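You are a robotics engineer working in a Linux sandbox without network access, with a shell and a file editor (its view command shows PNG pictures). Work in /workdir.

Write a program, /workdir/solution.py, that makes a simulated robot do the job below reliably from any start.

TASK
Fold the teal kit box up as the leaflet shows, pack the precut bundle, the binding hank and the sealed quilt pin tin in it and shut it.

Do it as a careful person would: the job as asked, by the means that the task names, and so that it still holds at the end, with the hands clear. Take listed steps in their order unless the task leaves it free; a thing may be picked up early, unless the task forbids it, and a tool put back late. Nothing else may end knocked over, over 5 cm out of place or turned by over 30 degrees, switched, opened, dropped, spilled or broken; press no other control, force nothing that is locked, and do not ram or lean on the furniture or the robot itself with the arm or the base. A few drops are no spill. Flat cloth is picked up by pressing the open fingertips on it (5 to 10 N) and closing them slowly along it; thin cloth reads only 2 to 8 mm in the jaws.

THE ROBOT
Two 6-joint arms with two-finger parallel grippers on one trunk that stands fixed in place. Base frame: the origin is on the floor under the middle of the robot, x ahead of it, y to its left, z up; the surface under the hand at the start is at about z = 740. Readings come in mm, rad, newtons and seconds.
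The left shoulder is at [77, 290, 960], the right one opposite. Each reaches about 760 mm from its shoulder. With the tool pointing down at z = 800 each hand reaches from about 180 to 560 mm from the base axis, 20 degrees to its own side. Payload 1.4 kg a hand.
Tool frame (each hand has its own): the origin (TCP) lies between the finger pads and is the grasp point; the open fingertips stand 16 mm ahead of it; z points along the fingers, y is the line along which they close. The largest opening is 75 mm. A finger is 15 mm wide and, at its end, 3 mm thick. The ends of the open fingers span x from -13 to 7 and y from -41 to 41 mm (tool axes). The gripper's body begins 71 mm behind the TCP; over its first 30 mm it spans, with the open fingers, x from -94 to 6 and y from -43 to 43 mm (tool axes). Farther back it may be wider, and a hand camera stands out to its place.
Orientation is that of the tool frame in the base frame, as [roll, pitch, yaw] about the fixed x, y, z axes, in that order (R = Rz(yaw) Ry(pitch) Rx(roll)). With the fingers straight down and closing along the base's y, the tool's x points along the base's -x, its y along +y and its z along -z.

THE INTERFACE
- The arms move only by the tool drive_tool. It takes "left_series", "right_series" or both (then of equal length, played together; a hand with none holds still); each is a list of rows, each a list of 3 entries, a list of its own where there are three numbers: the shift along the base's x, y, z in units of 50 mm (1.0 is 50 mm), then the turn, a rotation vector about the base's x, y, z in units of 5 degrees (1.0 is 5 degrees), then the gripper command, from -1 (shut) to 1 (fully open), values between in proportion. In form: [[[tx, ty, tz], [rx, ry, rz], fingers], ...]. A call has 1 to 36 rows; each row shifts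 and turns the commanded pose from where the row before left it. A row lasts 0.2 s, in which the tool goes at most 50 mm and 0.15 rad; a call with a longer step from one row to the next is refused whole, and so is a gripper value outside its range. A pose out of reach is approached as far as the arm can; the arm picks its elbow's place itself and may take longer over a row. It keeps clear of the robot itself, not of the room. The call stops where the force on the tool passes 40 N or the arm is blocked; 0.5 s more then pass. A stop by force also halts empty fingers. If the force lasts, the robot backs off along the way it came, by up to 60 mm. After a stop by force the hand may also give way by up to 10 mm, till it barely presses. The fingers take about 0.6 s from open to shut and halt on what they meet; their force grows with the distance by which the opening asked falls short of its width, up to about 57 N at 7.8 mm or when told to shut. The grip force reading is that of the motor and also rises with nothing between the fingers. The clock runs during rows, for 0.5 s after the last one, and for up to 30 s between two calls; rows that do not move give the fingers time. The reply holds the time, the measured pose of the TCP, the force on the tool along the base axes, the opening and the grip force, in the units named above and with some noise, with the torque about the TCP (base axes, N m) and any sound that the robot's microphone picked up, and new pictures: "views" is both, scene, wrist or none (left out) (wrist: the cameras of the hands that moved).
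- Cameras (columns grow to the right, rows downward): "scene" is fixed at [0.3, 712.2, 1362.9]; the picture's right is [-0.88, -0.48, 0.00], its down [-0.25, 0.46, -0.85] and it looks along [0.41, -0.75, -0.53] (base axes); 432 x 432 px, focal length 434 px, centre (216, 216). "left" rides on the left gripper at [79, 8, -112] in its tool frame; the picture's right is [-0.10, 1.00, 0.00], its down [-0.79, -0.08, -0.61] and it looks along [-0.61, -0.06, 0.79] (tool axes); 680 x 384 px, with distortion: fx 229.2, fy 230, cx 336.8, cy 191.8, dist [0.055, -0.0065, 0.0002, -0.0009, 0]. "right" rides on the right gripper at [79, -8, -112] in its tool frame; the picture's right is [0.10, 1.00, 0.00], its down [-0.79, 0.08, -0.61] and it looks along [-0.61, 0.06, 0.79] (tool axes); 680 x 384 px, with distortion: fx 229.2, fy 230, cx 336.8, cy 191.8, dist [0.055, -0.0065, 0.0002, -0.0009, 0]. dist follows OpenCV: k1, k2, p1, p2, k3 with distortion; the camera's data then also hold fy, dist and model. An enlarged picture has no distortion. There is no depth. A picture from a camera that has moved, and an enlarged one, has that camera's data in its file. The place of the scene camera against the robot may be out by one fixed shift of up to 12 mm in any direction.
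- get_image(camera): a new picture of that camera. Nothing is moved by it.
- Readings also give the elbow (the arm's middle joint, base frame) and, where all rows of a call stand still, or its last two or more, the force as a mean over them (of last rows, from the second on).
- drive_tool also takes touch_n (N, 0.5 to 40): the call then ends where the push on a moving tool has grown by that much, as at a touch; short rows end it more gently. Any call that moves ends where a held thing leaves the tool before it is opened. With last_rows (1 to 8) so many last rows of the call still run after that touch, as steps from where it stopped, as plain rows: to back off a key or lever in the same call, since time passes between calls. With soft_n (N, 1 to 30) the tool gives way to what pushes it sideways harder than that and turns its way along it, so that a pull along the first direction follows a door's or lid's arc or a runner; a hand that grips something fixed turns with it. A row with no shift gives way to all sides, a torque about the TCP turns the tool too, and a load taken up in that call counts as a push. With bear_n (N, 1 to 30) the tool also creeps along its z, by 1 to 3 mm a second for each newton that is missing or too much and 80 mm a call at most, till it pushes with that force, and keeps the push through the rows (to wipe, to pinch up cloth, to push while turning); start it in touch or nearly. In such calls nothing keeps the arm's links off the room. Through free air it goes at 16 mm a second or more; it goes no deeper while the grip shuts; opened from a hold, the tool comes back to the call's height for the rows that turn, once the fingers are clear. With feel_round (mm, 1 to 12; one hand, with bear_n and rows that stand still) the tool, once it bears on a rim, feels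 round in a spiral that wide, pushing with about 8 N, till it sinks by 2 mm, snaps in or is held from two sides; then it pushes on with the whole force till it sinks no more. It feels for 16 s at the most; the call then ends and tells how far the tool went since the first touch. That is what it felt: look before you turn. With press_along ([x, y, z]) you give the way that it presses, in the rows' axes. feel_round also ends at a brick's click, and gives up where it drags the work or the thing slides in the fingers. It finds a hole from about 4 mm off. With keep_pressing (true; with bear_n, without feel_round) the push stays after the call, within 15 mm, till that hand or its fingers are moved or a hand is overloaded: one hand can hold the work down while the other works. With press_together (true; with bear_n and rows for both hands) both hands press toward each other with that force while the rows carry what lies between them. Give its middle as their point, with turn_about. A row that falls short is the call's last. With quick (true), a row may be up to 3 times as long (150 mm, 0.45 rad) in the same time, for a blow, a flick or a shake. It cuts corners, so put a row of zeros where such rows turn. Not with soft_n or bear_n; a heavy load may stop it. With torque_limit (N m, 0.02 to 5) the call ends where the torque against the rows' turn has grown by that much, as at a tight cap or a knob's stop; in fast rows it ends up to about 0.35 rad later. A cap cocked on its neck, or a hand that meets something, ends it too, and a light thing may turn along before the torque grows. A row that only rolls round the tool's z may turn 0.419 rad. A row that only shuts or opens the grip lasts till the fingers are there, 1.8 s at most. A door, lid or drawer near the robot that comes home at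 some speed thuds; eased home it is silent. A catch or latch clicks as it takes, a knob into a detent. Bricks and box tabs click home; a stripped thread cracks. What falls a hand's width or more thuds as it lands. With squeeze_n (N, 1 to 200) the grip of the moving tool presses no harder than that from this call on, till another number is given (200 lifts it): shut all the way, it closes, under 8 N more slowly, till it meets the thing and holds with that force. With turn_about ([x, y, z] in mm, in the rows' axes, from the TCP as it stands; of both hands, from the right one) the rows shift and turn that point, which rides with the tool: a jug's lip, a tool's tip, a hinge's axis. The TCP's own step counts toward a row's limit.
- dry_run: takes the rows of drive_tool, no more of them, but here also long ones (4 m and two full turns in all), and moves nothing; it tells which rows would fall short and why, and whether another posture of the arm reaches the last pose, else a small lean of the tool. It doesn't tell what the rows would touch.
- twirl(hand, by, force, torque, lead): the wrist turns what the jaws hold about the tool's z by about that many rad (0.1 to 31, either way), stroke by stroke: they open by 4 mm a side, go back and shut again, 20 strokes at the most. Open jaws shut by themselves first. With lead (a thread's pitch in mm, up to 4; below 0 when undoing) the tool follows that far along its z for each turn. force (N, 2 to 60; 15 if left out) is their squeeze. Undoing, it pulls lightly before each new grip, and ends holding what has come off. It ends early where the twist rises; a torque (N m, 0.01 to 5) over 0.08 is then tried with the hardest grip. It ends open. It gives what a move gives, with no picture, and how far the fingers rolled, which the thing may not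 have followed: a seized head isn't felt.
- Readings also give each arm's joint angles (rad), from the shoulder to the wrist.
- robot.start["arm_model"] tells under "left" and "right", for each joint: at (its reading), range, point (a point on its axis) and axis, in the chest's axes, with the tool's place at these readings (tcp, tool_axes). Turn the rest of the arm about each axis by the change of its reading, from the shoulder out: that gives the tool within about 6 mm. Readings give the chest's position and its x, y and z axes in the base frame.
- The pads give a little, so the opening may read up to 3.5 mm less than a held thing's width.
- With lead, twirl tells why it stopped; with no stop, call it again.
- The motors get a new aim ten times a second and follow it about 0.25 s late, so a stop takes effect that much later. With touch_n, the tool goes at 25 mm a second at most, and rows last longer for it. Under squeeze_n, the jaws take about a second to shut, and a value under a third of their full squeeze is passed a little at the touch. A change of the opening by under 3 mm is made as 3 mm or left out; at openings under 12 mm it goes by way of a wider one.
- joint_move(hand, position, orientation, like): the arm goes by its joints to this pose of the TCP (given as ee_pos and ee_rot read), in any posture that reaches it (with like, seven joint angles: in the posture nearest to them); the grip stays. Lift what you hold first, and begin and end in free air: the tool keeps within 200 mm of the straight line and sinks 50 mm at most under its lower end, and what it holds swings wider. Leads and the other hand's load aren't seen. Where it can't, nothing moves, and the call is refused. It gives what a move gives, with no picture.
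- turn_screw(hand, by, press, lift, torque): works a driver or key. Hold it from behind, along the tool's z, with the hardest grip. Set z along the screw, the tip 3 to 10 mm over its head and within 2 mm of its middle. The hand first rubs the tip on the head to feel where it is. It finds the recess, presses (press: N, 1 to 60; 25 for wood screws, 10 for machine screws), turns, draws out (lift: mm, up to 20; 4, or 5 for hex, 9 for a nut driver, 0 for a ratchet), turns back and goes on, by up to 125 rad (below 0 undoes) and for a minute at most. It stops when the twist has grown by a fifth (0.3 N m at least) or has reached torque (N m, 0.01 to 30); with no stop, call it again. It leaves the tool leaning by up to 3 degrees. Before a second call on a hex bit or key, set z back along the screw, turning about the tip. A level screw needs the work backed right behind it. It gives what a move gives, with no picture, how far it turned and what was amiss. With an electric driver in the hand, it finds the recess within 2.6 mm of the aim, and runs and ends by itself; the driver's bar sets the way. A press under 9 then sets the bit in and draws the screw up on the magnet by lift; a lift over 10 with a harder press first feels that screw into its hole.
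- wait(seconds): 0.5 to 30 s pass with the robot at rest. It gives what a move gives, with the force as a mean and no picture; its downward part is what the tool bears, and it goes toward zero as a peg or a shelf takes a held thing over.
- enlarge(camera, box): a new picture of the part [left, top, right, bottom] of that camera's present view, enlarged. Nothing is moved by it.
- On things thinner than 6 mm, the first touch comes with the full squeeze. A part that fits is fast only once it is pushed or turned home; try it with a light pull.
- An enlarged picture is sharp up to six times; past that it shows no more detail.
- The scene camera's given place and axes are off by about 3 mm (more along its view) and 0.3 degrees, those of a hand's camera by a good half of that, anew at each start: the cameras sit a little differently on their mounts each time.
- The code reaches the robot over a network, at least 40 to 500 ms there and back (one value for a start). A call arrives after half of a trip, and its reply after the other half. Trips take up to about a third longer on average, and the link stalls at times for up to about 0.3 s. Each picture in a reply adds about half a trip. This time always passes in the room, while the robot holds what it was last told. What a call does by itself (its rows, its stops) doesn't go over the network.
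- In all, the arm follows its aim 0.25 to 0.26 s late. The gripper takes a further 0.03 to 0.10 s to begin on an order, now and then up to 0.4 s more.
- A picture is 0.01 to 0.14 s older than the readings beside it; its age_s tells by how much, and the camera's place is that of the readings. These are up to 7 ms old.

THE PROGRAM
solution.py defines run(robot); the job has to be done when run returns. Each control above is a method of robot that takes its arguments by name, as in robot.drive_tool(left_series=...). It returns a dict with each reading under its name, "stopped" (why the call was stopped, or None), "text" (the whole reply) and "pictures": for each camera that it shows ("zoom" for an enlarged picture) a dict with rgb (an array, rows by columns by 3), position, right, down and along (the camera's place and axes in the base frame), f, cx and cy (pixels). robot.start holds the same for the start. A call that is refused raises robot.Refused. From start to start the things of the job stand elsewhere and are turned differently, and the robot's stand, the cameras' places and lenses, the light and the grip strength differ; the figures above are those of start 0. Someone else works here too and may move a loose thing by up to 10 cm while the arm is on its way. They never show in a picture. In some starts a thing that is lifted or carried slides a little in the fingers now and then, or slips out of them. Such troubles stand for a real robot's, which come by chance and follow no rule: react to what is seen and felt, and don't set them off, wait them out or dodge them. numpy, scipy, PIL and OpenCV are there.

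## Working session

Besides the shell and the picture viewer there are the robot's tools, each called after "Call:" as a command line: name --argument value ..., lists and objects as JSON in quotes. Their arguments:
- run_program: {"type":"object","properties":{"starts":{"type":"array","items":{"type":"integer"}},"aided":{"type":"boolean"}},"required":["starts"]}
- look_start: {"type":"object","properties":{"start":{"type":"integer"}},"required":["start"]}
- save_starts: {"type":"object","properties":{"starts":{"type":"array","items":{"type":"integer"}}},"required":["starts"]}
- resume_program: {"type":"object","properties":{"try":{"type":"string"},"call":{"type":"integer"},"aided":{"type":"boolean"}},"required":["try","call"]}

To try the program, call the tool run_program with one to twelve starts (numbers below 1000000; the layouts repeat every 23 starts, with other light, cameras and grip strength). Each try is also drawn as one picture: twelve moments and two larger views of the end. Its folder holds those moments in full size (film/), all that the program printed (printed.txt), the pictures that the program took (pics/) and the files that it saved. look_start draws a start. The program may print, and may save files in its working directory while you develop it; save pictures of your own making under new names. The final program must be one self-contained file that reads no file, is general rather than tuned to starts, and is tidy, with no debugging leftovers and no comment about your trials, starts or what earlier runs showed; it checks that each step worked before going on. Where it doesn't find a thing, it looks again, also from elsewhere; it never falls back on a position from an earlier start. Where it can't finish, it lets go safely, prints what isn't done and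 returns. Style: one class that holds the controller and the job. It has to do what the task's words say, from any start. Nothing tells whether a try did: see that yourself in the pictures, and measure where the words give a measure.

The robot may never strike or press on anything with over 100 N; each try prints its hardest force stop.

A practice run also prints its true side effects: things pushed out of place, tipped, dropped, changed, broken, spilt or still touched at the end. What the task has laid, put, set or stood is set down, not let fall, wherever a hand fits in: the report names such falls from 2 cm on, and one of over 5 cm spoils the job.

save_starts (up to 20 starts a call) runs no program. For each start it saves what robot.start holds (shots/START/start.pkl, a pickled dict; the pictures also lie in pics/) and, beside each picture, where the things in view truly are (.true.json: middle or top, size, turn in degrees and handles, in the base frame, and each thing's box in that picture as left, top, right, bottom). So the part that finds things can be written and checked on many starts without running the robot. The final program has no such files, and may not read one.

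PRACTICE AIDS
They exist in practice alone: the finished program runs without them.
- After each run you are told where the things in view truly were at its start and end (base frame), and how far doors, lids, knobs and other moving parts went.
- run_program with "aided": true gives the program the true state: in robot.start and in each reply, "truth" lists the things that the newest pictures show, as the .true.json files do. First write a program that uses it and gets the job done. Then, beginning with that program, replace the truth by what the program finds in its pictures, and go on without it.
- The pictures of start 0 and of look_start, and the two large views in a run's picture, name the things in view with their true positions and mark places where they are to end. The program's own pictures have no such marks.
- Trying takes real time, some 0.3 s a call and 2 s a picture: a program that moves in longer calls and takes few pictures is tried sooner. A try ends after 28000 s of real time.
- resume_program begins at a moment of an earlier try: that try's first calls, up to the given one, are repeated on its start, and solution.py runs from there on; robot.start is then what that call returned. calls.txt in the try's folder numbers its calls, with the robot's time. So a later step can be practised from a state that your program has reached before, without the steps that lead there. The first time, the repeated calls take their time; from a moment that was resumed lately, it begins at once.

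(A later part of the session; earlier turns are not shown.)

```bash
cd /workdir && sed -n 90,185p src/b_arm.py
```

```text
        jacobian = self.jacobian(hand, self.target[hand])
        return jacobian.T @ (jacobian / JOINT_STIFFNESS[:, None])

    def joints(self, hand):
        return np.delete(np.array(self.reading[hand + '_joint angles'], float), 2) - BACKLASH * np.sign(self.lead[hand])

    def tip(self, hand):
        return self.forward(hand, self.joints(hand))[0]

    def aimed(self, hand, **changes):
        """The present aim of a hand, with some changes."""
        return Aim(*self.forward(hand, self.target[hand]), self.gap[hand], self.force[hand])._replace(**changes)

    def slack(self, hand, shift=0.0):
        """An aim without force where a hand has got to, or so far from there."""
        return self.aimed(hand, tip=self.tip(hand) + shift, force=np.zeros(3))

    # ---------------------------------------------------------------- motion

    def call(self, tool, **arguments):
        try:
            reply = getattr(self.robot, tool)(**arguments)
        except self.robot.Refused as refusal:
            raise Setback(f'the robot refused a call ({refusal})') from refusal
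        if 'left_joint angles' in reply:
            self.reading = reply
        self.clicks += reply['text'].count('click')
        return reply

    def motor_aims(self, hand, path, free):
        """Joint commands for a path of (joints, gap, force), leading by the joints' friction and by the force."""
        def loaded(q, force):
            wind = self.jacobian(hand, q) @ force / JOINT_STIFFNESS
            return q + wind / max(1, (np.abs(wind) / (MOST_WIND - JOINT_LAG)).max())

        start = self.joints(hand) if free else loaded(self.target[hand], self.force[hand])
        wanted = np.array([start] + [loaded(q, force) for q, _, force in path])
        commands, heading = wanted[1:].copy(), np.zeros(6, int)
        if free:
            self.lead[hand] = np.clip(self.command[hand] - start, *self.lag[hand])
        for j in range(6):
            way = np.sign(np.diff(wanted[:, j]))
            cuts = [0] + [i for i in range(1, len(way)) if way[i] != way[i - 1]] + [len(way)]
            for a, b in zip(cuts, cuts[1:]):
                run = wanted[b, j] - wanted[a, j]
                if abs(run) > (0.0015 if j < 3 else 0.003):
                    heading[j] = np.sign(run)
                    self.lead[hand][j] = self.lag[hand][int(run > 0), j]
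                commands[a:b, j] += self.lead[hand][j]
        return np.clip(commands, LIMITS[:, 0] + 0.005, LIMITS[:, 1] - 0.005), heading

    def play(self, paths, free=False, **options):
        """Drives paths of (joints, gap, force) of equal length; free moves also teach the joints' friction."""
        plans = {hand: self.motor_aims(hand, path, free) for hand, path in paths.items()}
        rows, states = {hand: [] for hand in paths}, {hand: [] for hand in paths}
        now = {hand: self.command[hand] for hand in paths}
        for i in range(len(next(iter(paths.values())))):
            ends = {hand: self.chain(hand, np.array([now[hand], plans[hand][0][i]]))[2:] for hand in paths}
            parts = 1 + int(max(max(np.linalg.norm(p[1] - p[0]) / 45, np.linalg.norm(twist(r[1], r[0])) / 0.135)
                                for p, r in ends.values()))
            for hand, path in paths.items():
                steps = np.linspace(now[hand], plans[hand][0][i], parts + 1)
                _, _, tcp, axes = self.chain(hand, steps)
                for k in range(parts):
                    rows[hand].append([((tcp[k + 1] - tcp[k]) / 50).tolist(),
                                       (np.degrees(twist(axes[k + 1], axes[k])) / 5).tolist(),
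                                       float(np.clip(path[i][1] / 37.5 - 1, -1, 1))])
                    states[hand].append((steps[k + 1], *path[i]))
                now[hand] = steps[-1]
        count = len(next(iter(rows.values())))
        for a in range(0, count, 36):
            reply = self.call('drive_tool', **{f'{hand}_series': rows[hand][a:a + 36] for hand in rows}, **options)
            for hand in rows:
                self.command[hand], self.target[hand], self.gap[hand], self.force[hand] = states[hand][:a + 36][-1]
            if reply['stopped'] or 'out of reach' in reply['text']:
                self.resume_after_stop(rows, bool(reply['stopped']))
                reason = reply['stopped'] or 'out of reach'
                raise (Slip if 'left the tool' in reason else Setback)(f'a move was cut short ({reason})')
        if free:
            for hand, (_, heading) in plans.items():
                trail = self.command[hand] - self.joints(hand)
                for j in np.flatnonzero(heading):
                    lag = self.lag[hand][(heading[j] + 1) // 2]
                    lag[j] += 0.5 * np.clip(trail[j] - lag[j], -0.012, 0.012)

    def resume_after_stop(self, moved, both):
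        """A stop resets the commands of both hands, so a hand that was only pressing has to press anew."""
        pressing = {hand: self.aimed(hand) for hand in SIDE if both and hand not in moved and self.force[hand].any()}
        for hand in SIDE if both else moved:
            self.force[hand], self.lead[hand] = np.zeros(3), np.zeros(6)
            self.command[hand], self.target[hand] = self.joints(hand), self.joints(hand)
            self.adrift.add(hand)
        if pressing:
            self.move(**pressing)

    def move(self, speed=80, free=False, **ways):
```

```bash
cd /workdir && cat -n src/c_see.py src/c_tell.py | cut -c3-
```

```text
   1	
   2	    # ---------------------------------------------------------------- seeing the card
   3	
   4	    def mount(self, hand):
   5	        """The place and axes of a hand's camera from its fingertips, as the robot gives them."""
   6	        picture = (self.robot.start.get('pictures') or {}).get(hand) or self.call('get_image', camera=hand)['pictures'][hand]
   7	        tool = Rotation.from_euler('xyz', self.reading[hand + '_ee_rot']).as_matrix()
   8	        axes = np.column_stack([picture[key] for key in ('right', 'down', 'along')])
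   9	        return (np.array(picture['position']) - self.reading[hand + '_ee_pos']) @ tool - TIP, tool.T @ axes
  10	
  11	    def camera_pose(self, hand, q, bias=None):
  12	        bias = self.bias[hand] if bias is None else bias
  13	        tip, tool = self.forward(hand, q, bias)
  14	        return tip + tool @ (self.mounts[hand][0] + bias[10:13]), tool @ spin(bias[13:]) @ self.mounts[hand][1]
  15	
  16	    def see(self, *cameras):
  17	        views = []
  18	        for camera in cameras:
  19	            for _ in range(4):
  20	                before = [self.joints(hand) for hand in SIDE if hand == camera]
  21	                picture = self.call('get_image', camera=camera)['pictures'][camera]
  22	                if not before or np.abs(self.joints(camera) - before[0]).max() < 0.0025:
  23	                    break
  24	                self.call('wait', seconds=0.5)
  25	            views.append(self.view(camera, picture))
  26	        return views
  27	
  28	    def view(self, camera, picture):
  29	        """A picture without distortion, with how teal each pixel is and which ones the arms hide."""
  30	        rgb, focal, centre = picture['rgb'], picture['f'], vec(picture['cx'], picture['cy']) - 0.5
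  31	        hidden = np.zeros(rgb.shape[:2], np.uint8)
  32	        if picture.get('dist') is not None:
  33	            ideal = np.array([[focal, 0, centre[0]], [0, focal, centre[1]], [0, 0, 1]])
  34	            lens = ideal + np.diag([0, picture['fy'] - focal, 0])
  35	            rgb, inside = (cv2.undistort(image, lens, np.array(picture['dist'], float), None, ideal) for image in (rgb, hidden + 9))
  36	            hidden = cv2.dilate((inside < 9).astype(np.uint8), np.ones((5, 5)))
  37	        if camera in SIDE:
  38	            place, axes = self.camera_pose(camera, self.joints(camera))
  39	        else:
  40	            place, axes = np.array(picture['position']), np.column_stack([picture[key] for key in ('right', 'down', 'along')])
  41	        red, green, blue = np.moveaxis(cv2.GaussianBlur(rgb.astype(np.float32), (0, 0), 0.6), -1, 0)
  42	        teal = (np.minimum(green, 1.15 * blue) - red) / (green + 14)
  43	        view = View(camera, rgb, teal, hidden, place, axes, focal, centre)
  44	        hidden[self.arms_in(view, {hand: self.joints(hand) for hand in SIDE}) & (teal < 0.2)] = 1
  45	        return view
  46	
  47	    def arms_in(self, view, postures):
  48	        arms = np.zeros(view.hidden.shape, np.uint8)
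  49	        for hand, q in postures.items():
  50	            centres, radii = self.spheres(hand, q[None], self.gap[hand])
  51	            for pixel, depth, radius in zip(*project(view, centres[0]), radii + (6 if hand == view.camera else 14)):
  52	                if depth > 1.3 * radius and np.abs(pixel).max() < 3000:
  53	                    cv2.circle(arms, tuple(pixel.astype(int).tolist()), int(view.focal * radius / depth), 1, -1)
  54	        return arms > 0
  55	
  56	    def placed_panels(self, box, folds):
  57	        """Rotations and shifts, stacked, that take the flat panels to their places in the base frame."""
  58	        origin, frame = self.box_frame(box)
  59	        axes, shifts = map(np.array, zip(*self.panel_frames(folds).values()))
  60	        return frame @ axes, origin + shifts @ frame.T
  61	
  62	    @staticmethod
  63	    def faces_seen(view, axes, shifts):
  64	        """For each panel the height in the flat blank of the face that is turned to the camera."""
  65	        return 3.0 * (np.einsum('ij,ij->i', view.place - shifts, axes[..., 2]) > 1.5)
  66	
  67	    def silhouette(self, view, axes, shifts, scale=1):
  68	        mask = np.zeros([size // scale for size in view.hidden.shape], np.uint8)
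  69	        for panel, turned, shift, face in zip(PANELS.values(), axes, shifts, self.faces_seen(view, axes, shifts)):
  70	            corners = panel.outline @ turned[:, :2].T + shift + face * turned[:, 2]
  71	            depth = (corners - view.place) @ view.axes[:, 2] - 15
  72	            if depth.min() < 0:
  73	                cut = [[a] * bool(da > 0) + [a + (b - a) * da / (da - db)] * bool(da * db < 0)
  74	                       for a, b, da, db in zip(corners, np.roll(corners, -1, 0), depth, np.roll(depth, -1) + 1e-9)]
  75	                corners = np.array(sum(cut, []))
  76	            if len(corners):
  77	                pixels = (project(view, corners)[0] + 0.5) / scale - 0.5
  78	                cv2.fillPoly(mask, [np.round(pixels * 8).astype(np.int32)], 1, shift=3)
  79	        return mask
  80	
  81	    def edges_seen(self, view, axes, shifts, mask):
  82	        """The points of the rim that a view should show, given the box's silhouette in it.
  83	
  84	        Against the room they show as the teal's edge (width 0), against other card as the stripe of the cut.
  85	        """
  86	        panel, numbers = RIM[:, 0].astype(int), np.arange(len(PANELS))[:, None]
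  87	        eyes = np.einsum('ij,ijk->ik', view.place - shifts, axes)
  88	        flat = np.column_stack([RIM[:, 1:3], self.faces_seen(view, axes, shifts)[panel]])
  89	        steps = flat, flat + RIM[:, [4, 3, 3]] * (-1, 1, 0), flat + RIM[:, [3, 4, 4]] * (1, 1, 0), flat * (1, 1, -1) + 3 * UP
  90	        points = np.einsum('nij,knj->kni', axes[panel], np.array(steps)) + shifts[panel]
  91	        (pixel, ahead, beyond, behind), depth = project(view, points)
  92	        normal = (ahead - pixel)[:, ::-1] * (1, -1)
  93	        normal *= (np.sign(((beyond - pixel) * normal).sum(1)) / (np.linalg.norm(normal, axis=1) + 1e-9))[:, None]
  94	        width = np.maximum(((behind - pixel) * normal).sum(1), 0)
  95	        across = pixel[:, None] + normal[:, None] * (vec(-4, -2, 2, 4) + np.outer(width, (0, 0, 1, 1)))[..., None]
  96	        scale = len(view.hidden) / len(mask)
  97	        card = sample(mask, (across + 0.5) / scale - 0.5) > 0
  98	        stripe = card.all(1) & (width > 0.9) & (RIM[:, 5] > 0)
  99	        border = (card == (1, 1, 0, 0)).all(1) & (view.rgb is None or sample(view.rgb, across[:, 1]).max(-1) > 14)
 100	        shown = np.flatnonzero((stripe | border) & (depth[0] > 30) & ~sample(view.hidden, across, 1).any(1))
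 101	        rays = (np.where(stripe[:, None], points[3] + 2 * (points[2] - points[0]), points[0])[shown] - view.place) @ axes
 102	        share = (1.5 - eyes[:, 2:]) / (rays[..., 2] + 1e-9)
 103	        met = (panel_at(eyes[:, None, :2] + share[..., None] * rays[..., :2]) == numbers) & (numbers != panel[shown])
 104	        shown = shown[~(met & (share > 0) & (share < 1 - 1 / depth[0, shown])).any(0)]
 105	        flat[stripe, 2] = 1.5
 106	        width *= stripe
 107	        return Edges(*(part[shown] for part in (panel, flat, pixel + normal * width[:, None] / 2, normal, width)))
 108	
 109	    @staticmethod
 110	    def match_edges(view, edges, span):
 111	        """The edges that the picture shows within span pixels, moved to where it shows them."""
 112	        offsets = np.arange(-span, span + 0.1, 0.25)
 113	        line = edges.pixel[:, None] + edges.normal[:, None] * offsets[:, None]
 114	        side = (edges.normal * np.where(edges.width, 1.8 + edges.width / 2, 1)[:, None])[:, None]
 115	        along = (edges.normal[:, ::-1] * (1, -1) * edges.width[:, None])[:, None]
 116	        inner, outer = sample(view.teal, line - side, np.nan), sample(view.teal, line + side, np.nan)
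 117	        middle = sum(sample(view.teal, line + k * along + j * side, np.nan) for k in (-0.7, 0, 0.7) for j in (-0.25, 0.25)) / 6
 118	        drop = np.where(edges.width[:, None], np.minimum(inner, outer) - middle, inner - outer)
 119	        drop = np.nan_to_num(drop) * (sample(view.hidden, line, 1) == 0)
 120	        best = np.arange(len(drop)), np.argmax(drop * np.exp(-0.5 * (offsets / span) ** 2), 1)
 121	        return Edges(*(part[drop[best] > 0.12] for part in edges._replace(pixel=line[best])))
 122	
 123	    def fit(self, views, doubts, box_doubt, camera_doubt=1.5, spans=(8, 5, 3, 3), start=None):
 124	        """Fits the box's pose, the creases named in doubts and the cameras' poses to the edges in the pictures.
 125	
 126	        Doubts are in mm and degrees. It sets out from start, a pose and creases, or from what is known.
 127	        A view without a picture is taken to show what it should.
 128	        """
 129	        pose, angles = start or (self.box, self.fold)
 130	        camera_doubts = np.repeat([camera_doubt, camera_doubt / 300], 3)
 131	        scale = np.concatenate([box_doubt, list(doubts.values())] + [camera_doubts] * len(views))
 132	        first = 3 + len(doubts)
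 133	
 134	        def unpack(x):
 135	            x = x * scale
 136	            return (pose + x[:3], {name: angles[name] + change for name, change in zip(doubts, x[3:])},
 137	                    [nudged(view, change) for view, change in zip(views, x[first:].reshape(-1, 6))])
 138	
 139	        def misfits(x):
 140	            box, folds, cameras = unpack(x)
 141	            axes, shifts = self.placed_panels(box, folds)
 142	            return np.concatenate([
 143	                ((project(view, np.einsum('nij,nj->ni', axes[panel], flat) + shifts[panel])[0] - pixel) * normal).sum(1)
 144	                for view, (panel, flat, pixel, normal, _) in zip(cameras, matches)])
 145	
 146	        x = np.zeros(len(scale))
 147	        for span in spans:
 148	            box, folds, cameras = unpack(x)
 149	            placed = self.placed_panels(box, folds)
 150	            expected = [self.edges_seen(view, *placed, self.silhouette(view, *placed)) for view in cameras]
 151	            matches = [edges if view.teal is None else self.match_edges(view, edges, span) for view, edges in zip(cameras, expected)]
 152	            here = misfits(x)
 153	            slopes = np.column_stack([(misfits(x + 1e-3 * step) - here) / 1e-3 for step in np.eye(len(x))])
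 154	            change = np.zeros(len(x))
 155	            for width in span * vec(1, 0.5, 0.25, 0.17, 0.17):
 156	                weighted = slopes.T / (1 + ((here + slopes @ change) / width) ** 2) / (0.5 * span) ** 2
 157	                change = -np.linalg.solve(weighted @ slopes + np.eye(len(x)), weighted @ here + x)
 158	            x = x + change
 159	        spread = np.sqrt(np.diag(np.linalg.inv(weighted @ slopes + np.eye(len(x))))) * scale
 160	        found = np.concatenate([edges.panel for edges in matches])[np.abs(misfits(x)) < 1.5]
 161	        counts = (np.bincount(panels, minlength=len(PANELS)) for panels in (found, np.concatenate([edges.panel for edges in expected])))
 162	        return Fit(*unpack(x), spread[:first], *counts)
 163	
 164	    @staticmethod
 165	    def evidence(view):
 166	        """For each pixel: 1 where it shows the card, -1 where it does not and 0 where it is dark, hidden or may be print."""
 167	        teal = cv2.morphologyEx(view.teal, cv2.MORPH_CLOSE, np.ones((5, 5)))
 168	        lit = np.clip((view.rgb.max(-1) - 10.0) / 25, 0, 1).astype(np.float32)
 169	        lit[binary_fill_holes(teal > 0.25)] = 0
 170	        return np.clip((teal - 0.22) / 0.08, -lit, 1) * (view.hidden == 0)
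 171	
 172	    def search(self, views, doubts, box_doubt):
 173	        """Tries out poses and creases, one at a time, for those that cover the teal and the stripes of the cuts best."""
 174	        shrunk = [cv2.resize(self.evidence(view), None, fx=0.25, fy=0.25, interpolation=cv2.INTER_AREA) for view in views]
 175	        stripes = []
 176	        for view in views:
 177	            thin = cv2.morphologyEx(cv2.GaussianBlur(view.teal, (0, 0), 0.8), cv2.MORPH_BLACKHAT, np.ones((11, 11)))
 178	            stripes.append(np.maximum(1 - cv2.distanceTransform((thin < 0.25).astype(np.uint8), cv2.DIST_L2, 3) / 6, 0) - 0.4)
 179	        start, scale = np.r_[self.box, [self.fold[name] for name in doubts]], np.r_[box_doubt, list(doubts.values())]
 180	
 181	        def cover(x):
 182	            placed, total = self.placed_panels(x[:3], dict(zip(doubts, x[3:]))), -2 * (((x - start) / scale) ** 2).sum()
 183	            for view, teal, stripe in zip(views, shrunk, stripes):
 184	                mask = self.silhouette(view, *placed, 4)
 185	                total += (mask * teal).sum()
 186	                if doubts:
 187	                    edges = self.edges_seen(view, *placed, mask)
 188	                    total += sample(stripe, edges.pixel) @ np.minimum(edges.width, 3)
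 189	            return total
 190	
 191	        steps = list(np.diag(scale))
 192	        for k, name in enumerate(doubts, 3):
 193	            if PANELS[name].parent in doubts and PANELS[name].axis == PANELS[PANELS[name].parent].axis:
 194	                parent = 3 + list(doubts).index(PANELS[name].parent)
 195	                steps.append(min(scale[k], scale[parent]) * (np.eye(len(scale))[parent] - np.eye(len(scale))[k]))
 196	        x = start
 197	        for share in (3, 2, 0.8, 0.3):
 198	            for step in sorted(steps, key=lambda step: -step.max() * (share < 3 or not step[:3].any())):
 199	                count = 1 + 2 * int(np.clip(share * step.max() / 5, 2, 20))
 200	                x = max((x + t * step for t in np.linspace(-share, share, count)), key=cover)
 201	        return x[:3], self.fold | dict(zip(doubts, x[3:]))
 202	
 203	    def find_blank(self, views):
 204	        """Slides and turns the flat blank's shape over the teal as it lies on the table."""
 205	        cell, half = 5, 60
 206	        grid = np.stack(np.meshgrid(np.arange(-30, 1000, cell), np.arange(-650, 650, cell), TABLE + 3.0), -1)[:, :, 0]
 207	        teal = 0
 208	        for view in views:
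 209	            pixel, depth = project(view, grid)
 210	            teal = teal + sample(self.evidence(view), pixel) * (depth > 30)
 211	        found = []
 212	        for yaw in range(-180, 180, 4):
 213	            shape = np.zeros((2 * half + 1,) * 2, np.float32)
 214	            for panel in PANELS.values():
 215	                cv2.fillPoly(shape, [np.round(panel.outline @ turn(2, np.radians(yaw))[:2, :2].T / cell + half).astype(np.int32)], 1)
 216	            _, score, _, (column, row) = cv2.minMaxLoc(cv2.matchTemplate(teal.astype(np.float32), shape, cv2.TM_CCORR))
 217	            found.append((score / shape.sum(), *grid[row + half, column + half, :2], yaw))
 218	        if max(found)[0] < 0.3:
 219	            raise Setback('the blank is not to be seen')
 220	        self.box = np.array(max(found)[1:])
 221	
 222	    def find_table_edge(self, views):
 223	        """The table's front edge runs along y; it is where the pictures change most from one x to the next."""
 224	        xs, change = np.arange(190.0, 390), 0
 225	        grid = np.stack(np.meshgrid(xs, np.arange(-380.0, 500, 8), TABLE), -1)[:, :, 0]
 226	        for view in views:
 227	            pixel, depth = project(view, grid)
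 228	            plain = (sample(view.hidden, pixel, 1) == 0) & (depth > 30) & (sample(view.teal, pixel) < 0.15)
 229	            shade = np.log(sample(view.rgb, pixel) + 12.0)
 230	            steps = np.minimum(np.linalg.norm(shade[:, 6:] - shade[:, :-6], axis=-1), 1.5)
 231	            change = change + (steps * (plain[:, 6:] & plain[:, :-6])).sum(0)
 232	        self.table_edge = xs[3 + np.argmax(change)]
 233	
 234	    def survey_poses(self, hand, count):
 235	        """Postures of an arm, as unlike as may be, in which its camera sees the blank from near by."""
 236	        middle, options = self.aim(vec(0, 50, 0), DOWN).tip, []
 237	        for _ in range(4000):
 238	            tip = self.random.uniform((280, -100, 815), (590, 240, 890)) * (1, SIDE[hand], 1)
 239	            axes = turn(2, self.random.uniform(-1.3, 1.3)) @ self.natural(hand, tip, *self.random.uniform((0, -100), (58, 100)))
 240	            sight = unit(middle - tip - axes @ self.mounts[hand][0])
 241	            if sight @ axes @ self.mounts[hand][1] @ unit((0, -0.2, 1)) > 0.88 and sight[2] < -0.55:
 242	                q = self.inverse(hand, tip, axes)
 243	                if self.joint_room(q) > 0.12 and self.clearances(hand, q[None], 0).min() > 35:
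 244	                    options.append(q)
 245	        poses = sorted(options, key=lambda q: self.camera_pose(hand, q)[1][2, 2])[:1]
 246	        while 0 < len(poses) < count:
 247	            poses.append(max(options, key=lambda q: min(np.linalg.norm((q - p) * (3, 3, 3, 1.5, 1.5, 1)) for p in poses)))
 248	        return poses[:1] + sorted(poses[1:], key=lambda q: q[5])
 249	
 250	    def calibrate(self):
 251	        """Learns how each arm's true pose differs from its readings, from pictures of the flat blank."""
 252	        guess, sightings = self.box.copy(), {hand: [] for hand in SIDE}
 253	        scale = np.r_[7, 7, 1, BIAS_DOUBT, BIAS_DOUBT]
 254	
 255	        def misfits(x):
 256	            origin, frame = self.box_frame(guess + x[:3] * scale[:3])
 257	            rows = [np.zeros((0, 6))]
 258	            for hand, bias in zip(SIDE, (x * scale)[3:].reshape(2, -1)):
 259	                if sightings[hand]:
 260	                    q, places, axes = map(np.array, zip(*sightings[hand]))
 261	                    place, turned = self.camera_pose(hand, q, bias)
 262	                    swing = twist(frame @ axes, turned)
 263	                    rows.append(np.hstack([origin + places @ frame.T - place + np.cross(swing, 150 * turned[..., 2]), 200 * swing]))
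 264	            return np.concatenate(rows)
 265	
 266	        x = np.zeros(len(scale))
 267	        for hand in SIDE:
 268	            for q in self.survey_poses(hand, 11):
 269	                self.travel(hand, Aim(*self.forward(hand, q), 0.0, np.zeros(3)))
 270	                views = self.see(hand)
 271	                self.box = self.search(views, {}, (15, 15, 4))[0]
 272	                fit = self.fit(views, {}, (0.01,) * 3, 25, (20, 14, 10, 7, 4, 3, 3))
 273	                if fit.found.sum() > max(90, 0.75 * fit.expected.sum()):
 274	                    view, = fit.views
 275	                    sightings[hand].append((self.joints(hand), self.in_box(view.place), self.box_frame()[1].T @ view.axes))
 276	                    x = least_squares(lambda x: np.r_[misfits(x).ravel(), x], x, loss='soft_l1', f_scale=1.5, max_nfev=8).x
 277	                    self.bias = dict(zip(SIDE, (x * scale)[3:].reshape(2, -1)))
 278	                self.box = guess + x[:3] * scale[:3]
 279	            self.park(hand)
 280	        errors = np.linalg.norm(misfits(x), axis=1)
 281	        self.log('calibrated', [len(s) for s in sightings.values()], np.sort(errors), self.box, self.bias)
 282	        if min(map(len, sightings.values())) < 6 or np.percentile(errors, 80) > 5:
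 283	            raise Setback('the pictures of the blank do not agree')
 284	
 285	    def viewpoints(self, hand, point, count):
 286	        """Postures of an arm, picked at random, in which its camera has a point in view ahead of the fingers."""
 287	        options = []
 288	        for _ in range(150 * count):
 289	            heading, dip, roll, far = self.random.uniform((-180, 42, -110, 200), (180, 88, 110, 350))
 290	            sight = leaning(heading, 90 - dip, roll)
 291	            axes = sight @ turn(1, np.radians(18))
 292	            q = self.inverse(hand, point - far * sight[:, 2] - axes @ self.mounts[hand][0], axes)
 293	            if self.joint_room(q) > 0.12 and self.clearances(hand, q[None], self.gap[hand]).min() > 50:
 294	                options.append(q)
 295	            if len(options) == count:
 296	                break
 297	        return options
 298	
 299	    def take_stand(self, hand, doubts, box_doubt, earlier):
 300	        """Moves a hand to where its picture will tell most about the box, beyond what earlier views tell."""
 301	        middles = [axes[:, :2] @ panel.outline.mean(0) + shift
 302	                   for (name, panel), axes, shift in zip(PANELS.items(), *self.placed_panels(self.box, {}))
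 303	                   if name == 'base' or name in doubts]
 304	
 305	        def imagined(q):
 306	            view = View(hand, None, None, np.zeros((340, 620), np.uint8), *self.camera_pose(hand, q), 229, vec(310, 170))
 307	            return view._replace(hidden=self.arms_in(view, self.target | {hand: q}).astype(np.uint8))
 308	
 309	        def cost(q):
 310	            fit = self.fit(earlier + [imagined(q)], doubts, box_doubt, spans=(4,))
 311	            repeats = sum(np.exp(-np.linalg.norm(view.place - fit.views[-1].place) / 80) for view in earlier)
 312	            return np.log(fit.spread ** 2 + 1).sum() + np.linalg.norm((q - self.target[hand]) * LEVER) / 800 + 3 * repeats
 313	
 314	        for q in sorted(self.viewpoints(hand, np.mean(middles, 0), 30), key=cost)[:3]:
 315	            with suppress(Setback):
 316	                return self.travel(hand, Aim(*self.forward(hand, q), self.gap[hand], np.zeros(3)))
 317	
 318	    @staticmethod
 319	    def unsure(fit, doubts):
 320	        """The creases in much doubt that a fit has not settled."""
 321	        shares = dict(zip(PANELS, (fit.found + 1) / (fit.expected + 1)))
 322	        return [name for name, spread in zip(doubts, fit.spread[3:]) if doubts[name] >= 10 and (spread > 4 or shares[name] < 0.6)]
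 323	
 324	    def match(self, views, doubts, box_doubt, guess):
 325	        """Fits to some views, from a guess of the creases; where the first one is poor, the search is widened."""
 326	        known, self.fold, fits = self.fold, self.fold | guess, []
 327	        lifted = [name for name, (axes, _) in self.panel_frames({'base': 0}).items() if axes[2, 2] < 0.997]
 328	        doubts = doubts | {name: 4 for name in lifted if name not in doubts and name not in self.locked}
 329	        for widen in (1, 3):
 330	            start = self.search(views, {name: min(widen * doubt, 45) for name, doubt in doubts.items() if widen * doubt > 4},
 331	                                widen * np.array(box_doubt))
 332	            fits.append(self.fit(views, doubts, box_doubt, start=start))
 333	            if fits[-1].found.sum() > 0.87 * fits[-1].expected.sum() and not self.unsure(fits[-1], doubts):
 334	                break
 335	        self.fold = known
 336	        return fits
 337	
 338	    def look(self, *hands, box=(6, 6, 3), doubts=None, stay=False, rival=None):
 339	        """Brings the pose of the box and its creases up to date, with the cameras of free hands.
 340	
 341	        Doubts say how far off they may be, and rival how else the creases may stand. The hands go from one viewpoint
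 342	        to another until the pictures agree; with stay, the first pictures are taken from where they are.
 343	        """
 344	        views, doubts = [], {name: doubt for name, doubt in (doubts or {}).items() if name not in self.locked}
 345	        for attempt in range(4):
 346	            for hand in hands:
 347	                if attempt or not stay:
 348	                    self.take_stand(hand, doubts, box, views)
 349	                views += self.see(hand)
 350	            fits = self.match(views, doubts, box, {}) + (self.match(views, doubts, box, rival) if rival else [])
 351	            fit = max(fits, key=lambda fit: fit.found.sum() - 0.6 * fit.expected.sum())
 352	            agrees = fit.found.sum() > max(60, (0.8 - 0.05 * attempt) * fit.expected.sum()) and fit.spread[:3].max() < 2.5
 353	            self.log('  seen', *(f'{it.found.sum()}/{it.expected.sum()}' for it in fits), fit.spread[:3 + len(doubts)], self.unsure(fit, doubts))
 354	            if agrees and (attempt > 1 or not self.unsure(fit, doubts)):
 355	                self.box = vec(*fit.box[:2], wrap(fit.box[2]))
 356	                self.fold.update(fit.folds)
 357	                return views
 358	        raise Setback('the box is not to be made out in the pictures')
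 359	
 360	    def lock(self, folds):
 361	        """Takes some creases to stay at these angles from now on."""
 362	        self.fold.update(folds)
 363	        self.locked.update(folds)
 364	
 365	    # ---------------------------------------------------------------- seeing the loose things
 366	
 367	    def from_above(self, views, grid, paint):
 368	        """For each view what paint makes of its colours at the points of a grid; NaN where it does not show them.
 369	
 370	        The colours are first balanced so that the table is grey.
 371	        """
 372	        layers = []
 373	        for view in views:
 374	            pixel, depth = project(view, grid)
 375	            shown = (sample(view.hidden, pixel, 1) == 0) & (depth > 30)
 376	            rgb, on_table = sample(view.rgb, pixel).astype(np.float32), grid[..., 0] > self.table_edge
 377	            plain = rgb[shown & on_table & (np.ptp(rgb, axis=-1) < 0.3 * rgb.max(-1)) & (rgb.min(-1) > 50)]
 378	            if len(plain) > 500:
 379	                rgb /= np.median(plain / plain.mean(1, keepdims=True), axis=0)
 380	            layers.append(np.where(shown, paint(*np.moveaxis(rgb, -1, 0)) * on_table, np.nan))
 381	        return np.array(layers)
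 382	
 383	    def overlook(self):
 384	        """Pictures of the whole table from high up; on further attempts they are taken from other places."""
 385	        views = []
 386	        for hand, s in SIDE.items():
 387	            for x, y, z, heading, lean in ((360, 300, 990, 0, 16), (330, 380, 950, 10, 0)):
 388	                dx, dy, swing = self.random.uniform((-40, -90, -25), (10, 60, 25)) if self.attempt > 1 else (0, 0, 0)
 389	                self.travel(hand, Aim(vec(x + dx, s * (y + dy), z), leaning(s * (heading + swing), lean), 0.0, np.zeros(3)))
 390	                views += self.see(hand)
 391	        return views
 392	
 393	    def map_clutter(self, views):
 394	        """Maps what is neither table nor card and too large for an item."""
 395	        layers = self.from_above(views, MAP, lambda *rgb: (vividness(*rgb) > 0.25) | (np.max(rgb, 0) < 30))
 396	        marked = ((layers == 1).any(0) & ~(layers == 0).any(0) & (MAP[..., 0] < self.table_edge + 465)).astype(np.uint8)
 397	        cores = cv2.GaussianBlur(marked.astype(np.float32), (0, 0), 8) > 0.55
 398	        pieces = cv2.connectedComponents(cv2.morphologyEx(marked, cv2.MORPH_OPEN, np.ones((3, 3))))[1]
 399	        clutter = np.zeros_like(marked)
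 400	        for piece in set(pieces[cores]) - {0}:
 401	            cv2.fillConvexPoly(clutter, cv2.convexHull(cv2.findNonZero((pieces == piece).astype(np.uint8))), 1)
 402	        self.clutter = 5 * cv2.distanceTransform(1 - clutter, cv2.DIST_L2, 5).clip(0, 200) - 5
 403	
 404	    def find_item(self, name, views, middle, span, floor=TABLE):
 405	        """Where, within span of a point, an item's shape covers its colour best: x, y and its heading, or None."""
 406	        item, cell = ITEMS[name], 2 if span < 250 else 4
 407	        steps, near = np.arange(-span - 70, span + 71, cell), np.arange(-72, 73, cell)
 408	        grid = np.stack(np.meshgrid(middle[0] + steps, middle[1] + steps, floor + item.level), -1)[:, :, 0]
 409	        layers = self.from_above(views, grid, lambda *rgb: np.clip(item.colour(*rgb), 0, 1) - 0.25)
 410	        colour = (np.nansum(layers, 0) / np.maximum(np.isfinite(layers).sum(0), 1) + 0.25).astype(np.float32)
 411	        allowed = (np.abs(grid[..., :2] - middle[:2]).max(-1) <= span) & (self.room_at(grid) > 0)
 412	        found = []
 413	        for heading in range(0, 180, 3) if item.length > item.width else [0]:
 414	            along, across = np.abs(np.tensordot(turn(2, np.radians(-heading))[:2, :2], np.meshgrid(near, near), 1))
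 415	            beyond = np.maximum(along - item.length / 2, across - item.width / 2)
 416	            if item.length == item.width:
 417	                beyond = np.hypot(along, across) - item.width / 2
 418	            shape = np.clip(0.5 - beyond / cell, 0, 1) * np.where(along < item.band / 2, -0.5, 1)
 419	            ring = (beyond > 3) & (beyond < 22)
 420	            score = cv2.filter2D(colour, -1, shape / shape.clip(0).sum() - 1.6 * ring / ring.sum())
 421	            best = np.unravel_index(np.argmax(np.where(allowed, score, -9)), score.shape)
 422	            found.append((score[best], *grid[best][:2], heading))
 423	        self.log('  item', name, np.round(max(found), 2).tolist())
 424	        return np.array(max(found)[1:]) if max(found)[0] > 0.3 else None
```

```bash
cd /workdir && cat src/d_fold.py
```

```text
    # ---------------------------------------------------------------- handling the card

    def sliding(self, goal):
        """Takes the box to be at one pose after another on the way to a goal."""
        start, change = self.box, pose_change(self.box, goal)
        for share in np.linspace(0, 1, 3 + int(abs(change[2]) / 12)):
            self.box = start + share * change
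            yield share

    def hold(self, hand, point, axes, gap, force, brace=(0, 0)):
        """Pins the blank to the table with the fingertips, pushing partly along the fingers to spare the wrist."""
        push = force * (0.25 * axes[:, 2] * (1, 1, 0) - UP) + vec(*brace, 0)
        self.travel(hand, self.aim(vec(*point, 22), axes, gap))
        self.move(40, **{hand: [self.aim(vec(*point, 5), axes, gap), self.aim(vec(*point, 3), axes, gap, -4 * UP),
                                self.aim(vec(*point, 3), axes, gap, push)]})

    def drag(self, shift, swing):
        """One stroke of both hands on the flat blank; it follows by some two thirds of the fingers' way.

        Steep fingers that are pushed forward dig in, so they lean well back and press lightly.
        """
        middle = np.maximum(self.box[:2], (350, -np.inf))

        def at(hand, t, height=3.0, force=0.0, turned=1):
            arm = turn(2, np.radians((t - 0.5) * swing * turned)) @ vec(0, 100 * SIDE[hand], 0)
            tip = vec(*(middle + (t - 0.2) * shift), TABLE + height) + arm
            axes = turn(2, -SIDE[hand] * np.interp(tip[0], (290, 420), (0.8, 0))) @ self.steep(hand, tip, 38)
            return Aim(tip, axes, 0.0, -force * UP)

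        for hand in SIDE:
            if np.linalg.norm(at(hand, 0, 50, turned=0).tip - self.aimed(hand).tip) > 70:
                self.travel(hand, at(hand, 0, 50, turned=0))
        ways = {hand: [at(hand, t, force=5) for t in np.linspace(0, 1, 4 + int(abs(swing) / 10))] for hand in SIDE}
        with suppress(Setback):
            self.move(120, free=True, **{hand: at(hand, 0, 22) for hand in SIDE})
            self.move(50, **{hand: [at(hand, 0, 5), way[0]] for hand, way in ways.items()})
            self.move(70, **{hand: [b._replace(force=b.force + 2.5 * unit(b.tip - a.tip)) for a, b in zip(way, way[1:])]
                             for hand, way in ways.items()})
        self.move(120, **{hand: [self.slack(hand), self.slack(hand, 25 * UP), at(hand, 0.9, 50, turned=0)] for hand in SIDE})

    def slide_blank(self, goal, within=(10, 10, 4)):
        for _ in range(20):
            shift, swing = goal[:2] - self.box[:2], wrap(goal[2] - self.box[2])
            if (np.abs([*shift, swing]) < within).all():
                return
            swing = np.clip(swing, -32, 32) * (0.3 if abs(shift[1]) > 60 else 1)
            jut = -(RIM[:, 1:3] @ turn(2, np.radians(self.box[2] + np.linspace(0, swing, 4)))[:, 0, :2].T).min()
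            shift[0] = max(shift[0], max(135, self.table_edge - 120) + jut - self.box[0])
            way = np.linalg.norm(shift)
            shift *= 50 / max(way, 50)
            self.drag(shift * (1.25 + 4 / max(way, 8)), swing * (1.5 + 6 / max(abs(swing), 3)))
            self.box = self.box + (*shift, swing)
            self.look('left', 'right', box=(12, 12, 6), stay=True)
        raise Setback('the blank does not slide into place')

    def crease_force(self, name, angle, lever):
        """The force that holds a crease at an angle: card springs back by two fifths of its bend."""
        length = np.ptp(PANELS[name].outline @ PANELS[name].axis)
        return max(0.3, CREASE_STIFFNESS * length * min(angle - self.fold[name], 6.6 + 0.4 * angle) / lever)

    def arc(self, name, table, angles, inward=0.0, side='left'):
        """Aims that push a panel round its crease with shut fingers.

        The table's rows give, by angle: the place along the crease, the radius and the tool's heading, lean and roll
        (as for the left half of the box).
        """
        panel, table, way = PANELS[name], np.array(table, float), []
        parent, shift = self.panel_frames()[panel.parent]
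        hinge, axis = vec(*panel.hinge, 1.5), vec(*panel.axis, 0)
        for angle in angles:
            _, along, radius, *tool = (np.interp(angle, table[:, 0], column) for column in table.T)
            outward, normal = np.array([np.cross(UP, axis), UP]) @ spin(axis * np.radians(angle)).T
            force = self.crease_force(name, angle, radius) * (normal - inward * outward)
            place, axes = sided(side, along * np.abs(axis), leaning(*tool))
            way.append(self.aim(shift + parent @ (hinge + place + radius * outward), axes, 0.0, parent @ force))
        return way

    def get_under(self, hand, first, offset):
        """Slides the shut fingers along the table from an offset in the box frame to the first aim of a stroke."""
        offset, first = self.box_frame()[1] @ offset, first._replace(force=np.zeros(3))
        self.travel(hand, first._replace(tip=first.tip + 1.5 * offset + 25 * UP))
        self.move(50, free=True, **{hand: first._replace(tip=first.tip + offset + 2 * UP)})
        self.settle(hand)
        self.move(40, **{hand: first._replace(force=-unit(offset))})

    def go_back(self, hand, way):
        self.move(100, **{hand: [aim._replace(force=np.zeros(3)) for aim in way[::-1]]})

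    # ---------------------------------------------------------------- the folds

    def fork(self, point, lean, tilt, gap=75.0, force=(0, 0, 0)):
        """The aim at which the left hand, open and on its side, has its lower fingertip at a point by the lid."""
        axes = leaning(2, lean, 90 - tilt)
        return self.aim(point - axes[:, 1] * gap / 2, axes, gap, force)

    def rock_blank(self):
        """Rocks the flat blank over the table's edge and takes the lid by its far corner as it rises."""
        self.slide_blank(ROCKING_POSE + (self.table_edge, 0, 0), (8, 22, 5))
        spot, tool = vec(-70, -108, 3), leaning(242, np.interp(self.table_edge, (220, 310), (42, 0)), -100)
        overhang = self.table_edge - self.aim(spot, tool).tip[0]
        self.approach('left', self.fork(vec(-94, 250, 22), 68, 0))
        self.approach('right', self.aim(spot + 10 * UP, tool), 0)
        self.push_along('right', [self.aim(spot - 0.15 * overhang * UP, tool, 0.0, -1.5 * UP)], 4, 20, 1)
        self.note('rocked %.0f' % overhang, 'right')
        self.move(40, left=self.fork(vec(-60, 246, 30), 78, 6))
        self.withdraw('right', (0, 0, 30))
        self.note('under', 'left')

    def carry_blank(self, goal):
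        """Carries the blank to a pose by the pinched corner of its lid, and leaves that on the lower finger."""
        for _ in range(5):
            self.move(40, left=self.fork(vec(-60, 243, 46), 78, 1))
            self.pinch('left', 'lid', 55)
            way = [self.fork(vec(-60, 243, 46), 78, 0)._replace(gap=0.0) for _ in self.sliding(goal)]
            self.move(60, left=way)
            self.settle('left')
            self.note('carried', 'left')
            self.move(30, left=self.fork(vec(-58, 244, 42), 76, 8, 40.0))
            self.gripping.discard('left')
            self.fold['base'] = 6.5
            self.look('right', box=(15, 15, 6), doubts={'base': 2, 'front': 3, 'back': 3})
            self.fold = dict.fromkeys(PANELS, 0.0)
            if (np.abs(pose_change(self.box, goal)) < (12, 15, 5)).all():
                return
        raise Setback('the blank does not follow the hand')

    def lift_lid(self, crease, radius, angle):
        """Lifts the lid's corner on the lower finger, about the front or the back crease, and lowers it again."""
        way = []
        for tilt in np.linspace(np.degrees(42 / radius), angle, 7):
            outward, normal = turn(0, np.radians(tilt)).T[1:]
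            point = vec(-58, PANELS[crease].hinge[1], 0) + (radius - tilt / 12) * outward
            way.append(self.fork(point, 76 - 0.3 * (tilt - 8), tilt, 40.0, 0.7 * normal))
        self.push_along('left', way, most=2, within=6)
        self.note('lifted', 'left')
        self.go_back('left', way[{'front': 0, 'back': 1}[crease]:])

    def start_walls(self):
        """Bends the front and the back crease a little, so that a fingertip gets under both walls."""
        self.rock_blank()
        self.carry_blank(WALL_POSE)
        self.hold('right', (-20, -78), leaning(95, 28), 70, 15)
        self.lift_lid('front', 306, 54)
        self.withdraw('right', (0, 0, 25))
        self.fold['front'] = 17
        self.hold('right', (-20, 2), leaning(95, 28), 70, 15)
        self.lift_lid('back', 188, 74)
        self.withdraw('left', (-60, 10, 0))
        self.withdraw('right', (0, 0, 20))
        self.fold.update(back=28, lid=0)
        self.look('left', 'right', doubts={'front': 8, 'back': 10, 'lid': 8, 'tuck': 6})

    def finish_back_wall(self, angle=172):
        """The right hand holds from low in front, under the sweep of the lid, with its wrist clear of the robot's body."""
        spot = -64, -27
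        for heading in range(92, 105, 3):
            tool = leaning(heading, 53, 88)
            if self.chain('right', self.reach('right', self.aim(vec(*spot, 3), tool)))[0][3, 0] > 222:
                break
        self.hold('right', spot, tool, 0.0, 11, brace=(0, 0.8))
        self.look('left', box=(4, 4, 2), stay=True)
        table = ((10, -84, 64, -20, 60, 90), (45, -75, 58, -25, 60, 90), (90, -75, 52, -25, 52, 90),
                 (120, -74, 52, -35, 36, 88), (150, -64, 52, -45, 20, 85))
        way = self.arc('back', table, np.linspace(self.fold['back'] - 14, angle - 5, 15), 0.1)
        self.get_under('left', way[0], (-50, 25, 0))
        self.push_along('left', way[1:-2])
        self.push_along('left', [aim._replace(force=1.5 * aim.force) for aim in way[-2:]], most=10)
        self.note('over', 'left')
        self.go_back('left', way[4:])
        self.withdraw('left', (-50, 30, 20))
        self.fold.update({'back': 92, 'lid': -9, 'left back ear': -30, 'right back ear': -35})
        self.look('left', doubts={'back': 12, 'lid': 3, 'left wing': 8, 'left back ear': 12, 'right back ear': 12})
        self.withdraw('right', (0, 0, 20))

    def fold_front_wall(self, angle=155):
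        self.park('right')
        self.hold('left', (-28, 14), leaning(13, 28, -15), 0.0, 22, brace=(0, -2.5))
        self.look('right', doubts={'front': 8}, box=(3, 3, 2))
        table = (0, 28, 48, 85, 59, -72), (150, 28, 50, 103, 59, -90)
        way = self.arc('front', table, np.linspace(3, angle - 5, 13), 0.1)
        self.get_under('right', way[0], (-3, -24, 0))
        self.note('under', 'right')
        self.push_along('right', way[1:])
        self.note('over', 'right')
        self.go_back('right', way[4:])
        self.withdraw('right', (0, -30, 20))
        self.fold.update({'front': 84, 'left front ear': -9, 'right front ear': -9})
        self.look('right', doubts={'front': 30})
        self.withdraw('left', (0, 0, 20))

    def front_grip(self, hand, angle=None, force=0.0):
        """The aim of a hand that pinches the front wall on its own side."""
        angle = self.fold['front'] if angle is None else angle
        point = self.on_panel('front', vec(-45, -91, 1.5), {'front': angle})[0]
        return self.aim(*sided(hand, point, turn(0, np.radians(90 - angle)) @ leaning(0, 44)), 0.0,
                        force * vec(0.15 * SIDE[hand], 0, -1))

    def let_go_box(self):
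        hand, self.holder = self.holder, None
        if hand:
            self.move(40, **{hand: self.aimed(hand, force=np.zeros(3))})
            self.grip(hand, 26.0)
            self.back_out(hand, 50)

    def hold_box(self, hand, goal, within=(12, 18, 6)):
        """Has a hand slide the box to a pose by its front wall and hold it down there."""
        other, known = OTHER[hand], self.holder == hand
        if not known:
            self.let_go_box()
            self.park(other)
            self.look(hand, box=(5, 5, 3), doubts={'front': 6})
            self.approach(hand, self.front_grip(hand)._replace(gap=34.0), 70)
            self.pinch(hand, 'front wall', 20)
            self.holder = hand
        if (np.abs(pose_change(self.box, goal)) > within).any():
            way, known = [self.front_grip(hand) for _ in self.sliding(goal)], False
            self.move(70, **{hand: [aim._replace(tip=aim.tip + 2 * UP) for aim in way] + way[-1:]})
        self.move(40, **{hand: self.front_grip(hand, 87, 15)})
        if not known:
            self.look(other, box=(8, 8, 4), doubts={name: 8 for name in ('back', 'lid', f'{other} wing')})

    def tip_box(self, hand, degrees):
        """The aim at which a hand that pinches the front wall has tipped the box toward its own side."""
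        pivot = self.aim(vec(-(98 if self.fold[f'{hand} inner'] > 45 else 219) * SIDE[hand], 0, 0), DOWN).tip
        swing, level = spin(self.box_frame()[1][:, 1] * -np.radians(degrees) * SIDE[hand]), self.front_grip(hand)
        return level._replace(tip=pivot + swing @ (level.tip - pivot), axes=swing @ level.axes, force=0.4 * UP)

    def fold_ear(self, side, wall, angle=170):
        self.hold_box(OTHER[side], SIDE_POSE)
        name = f'{side} {wall} ear'
        table = {'back': ((-72, 88, 62, 20, 49, 55), (-25, 80, 43, 18, 48, 75), (60, 78, 43, 28, 51, 89), (150, 82, 43, 38, 54, 103)),
                 'front': ((-35, -88, 43, 25, 48, 8), (150, -88, 43, 1, 50, 8))}[wall]
        way = self.arc(name, table, np.linspace(self.fold[name] - {'back': 32, 'front': 24}[wall], angle - 6, 13), 0.1, side)
        self.approach(side, way[0])
        self.push_along(side, way[1:], most=4)
        self.note('over', side)
        self.go_back(side, way[6:])
        self.back_out(side)
        self.fold[name] = 88
        self.look(side, box=(3, 3, 2), doubts={'back': 8, name: 12})

    def right_back_wall(self, side):
        table = (40, -84, 42, 6, 59, 90), (90, -84, 42, 0, 59, 90)
        way = self.arc('back', table, np.linspace(self.fold['back'] - 28, 91, 4), 0.1, side)
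        self.approach(side, way[0], 45)
        self.push_along(side, [aim._replace(force=1.5 * unit(aim.force)) for aim in way[1:]], most=1.5, within=2)
        self.note('upright', side)
        self.go_back(side, way[1:])
        self.back_out(side, 45)
        self.fold['back'] = 88
        self.note('free', side)

    def rolling(self, side, rows):
        """Aims for rolling a side wall; a row has the leading fingertip's place, the tool's tilt and pitch, the gap and the force."""
        way = []
        for x, y, z, tilt, pitch, gap, fx, fz in rows:
            tilted = turn(1, -np.radians(tilt))
            point, axes = sided(side, vec(x, y, z) - tilted[:, 0] * gap / 2, tilted @ leaning(90, pitch))
            way.append(self.aim(point, axes, gap, (fx * SIDE[side], 0, fz)))
        return way

    def fold_side(self, side):
        self.hold_box(OTHER[side], SIDE_POSE)
        if not self.is_rolled(OTHER[side]):
            self.right_back_wall(side)
        self.raise_side(side)
        outer, top, inner = (f'{side} {panel}' for panel in ('outer', 'top', 'inner'))
        rolled = {outer: 90, top: 85, inner: 94, f'{side} front ear': 90, f'{side} back ear': 90}
        self.fold.update({outer: 50, top: 47, inner: 63})
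        if self.roll_side(side):
            self.fold.update(rolled, front=89, back=89)
        self.look(side, box=(5, 5, 3), doubts={outer: 10, 'lid': 6}, rival=None if self.is_rolled(side) else rolled)
        if self.is_rolled(side):
            self.lock(rolled)
            if self.is_rolled(OTHER[side]):
                self.lock({'front': 89.5, 'back': 90})

    def is_rolled(self, side):
        """A side wall stays upright only with its tabs in their slots."""
        return self.fold[f'{side} outer'] > 75

    def raise_side(self, side):
        """Raises a side flap; where it lies flat, the holding hand tips the box to let the fingers under it."""
        holder, way = OTHER[side], self.rolling(side, (
            (-202, 3, 6, 50, 30, 0, 0.1, 0.3), (-203, 3, 25, 50, 30, 0, 0.2, 1), (-194, 3, 50, 50, 30, 0, 0.5, 1),
            (-174, 3, 74, 50, 30, 20, 0.9, 0.8), (-149, 3, 92, 50, 32, 50, 1.2, 0.6), (-124, 3, 101, 50, 34, 72, 1.5, 0.3),
            (-102, 3, 103, 50, 36, 72, 1.8, 0)))
        if self.fold[f'{side} outer'] < 25:
            self.move(40, **{holder: self.tip_box(holder, 7)})
            self.get_under(side, way[0], (-30 * SIDE[side], 0, 0))
        else:
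            self.approach(side, way[1])
        self.move(40, **{holder: [self.front_grip(holder), self.front_grip(holder, 86, 15)]})
        self.note('down', side)
        self.push_along(side, way[1:], most=2, within=4)
        self.move(40, **{holder: self.front_grip(holder, 88, 15)})
        self.note('up', side)

    def roll_side(self, side):
        """Curls the raised flap over the ears, and pinches and presses it; tells whether both of its tabs have clicked."""
        both = self.clicks + 2
        self.push_along(side, self.rolling(side, (
            (-89, 3, 104, 50, 40, 72, 2.5, -0.5), (-77, 3, 101, 50, 40, 72, 2.5, -1.2), (-66, 3, 94, 50, 40, 72, 2.5, -2.5),
            (-55, 6, 79, 42, 41, 63, 1.5, -3), (-50, 10, 62, 30, 43, 59, 1, -3.5))), most=3, within=4)
        self.press_through(side, 40, self.rolling(side, ((-53, 14, 44, 18, 45, 51, 1, -3.5), (-61, 17, 29, 5, 47, 42, 1, -2.5))))
        for _ in range(3):
            self.press_through(side, 40, self.rolling(side, [(-72, 18, 20, -5, 48, 31, 0.5, -0.5)]))
            self.note('low', side)
            for squeeze in (30, 35, 40, 40):
                self.press_through(side, 15, self.rolling(side, [(-93, 18, 24, 2, 48, 0, 0, 2.5)]), squeeze_n=squeeze)
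                if self.grip(side, 0.0, squeeze) < 11:
                    break
            self.note('pinch', side)
            self.grip(side, 0.0, 5)
            self.press_side(side, 18, 48, (force for force in (6, 12, 18, 24) if self.clicks < both))
            self.grip(side, 30.0)
            home = self.clicks >= both
            self.press_side(side, 29, 54, (1, 9, 18))
            if home:
                break
        self.back_out(side, 65)
        return self.clicks >= both

    def press_through(self, hand, speed, aims, **options):
        """Goes on to each of some aims, even if the card stopped the hand short of the one before."""
        for aim in aims:
            with suppress(Setback):
                self.move(speed, **{hand: aim}, **options)

    def press_side(self, side, y, pitch, forces):
        """Presses on the rolled wall with the palm, harder and harder, and lets go again."""
        for force in forces:
            aim, = self.rolling(side, [(-94.5, y, 21 - 0.7 * force, 0, pitch, 0, 0, 0)])
            self.press_through(side, 20, [aim._replace(gap=self.gap[side], force=force * self.box_frame()[1] @ (0, 0.3, -1))])
            self.note('press %s' % self.reading[side + '_contact_force'], side)
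        self.move(40, **{side: self.slack(side)})
```

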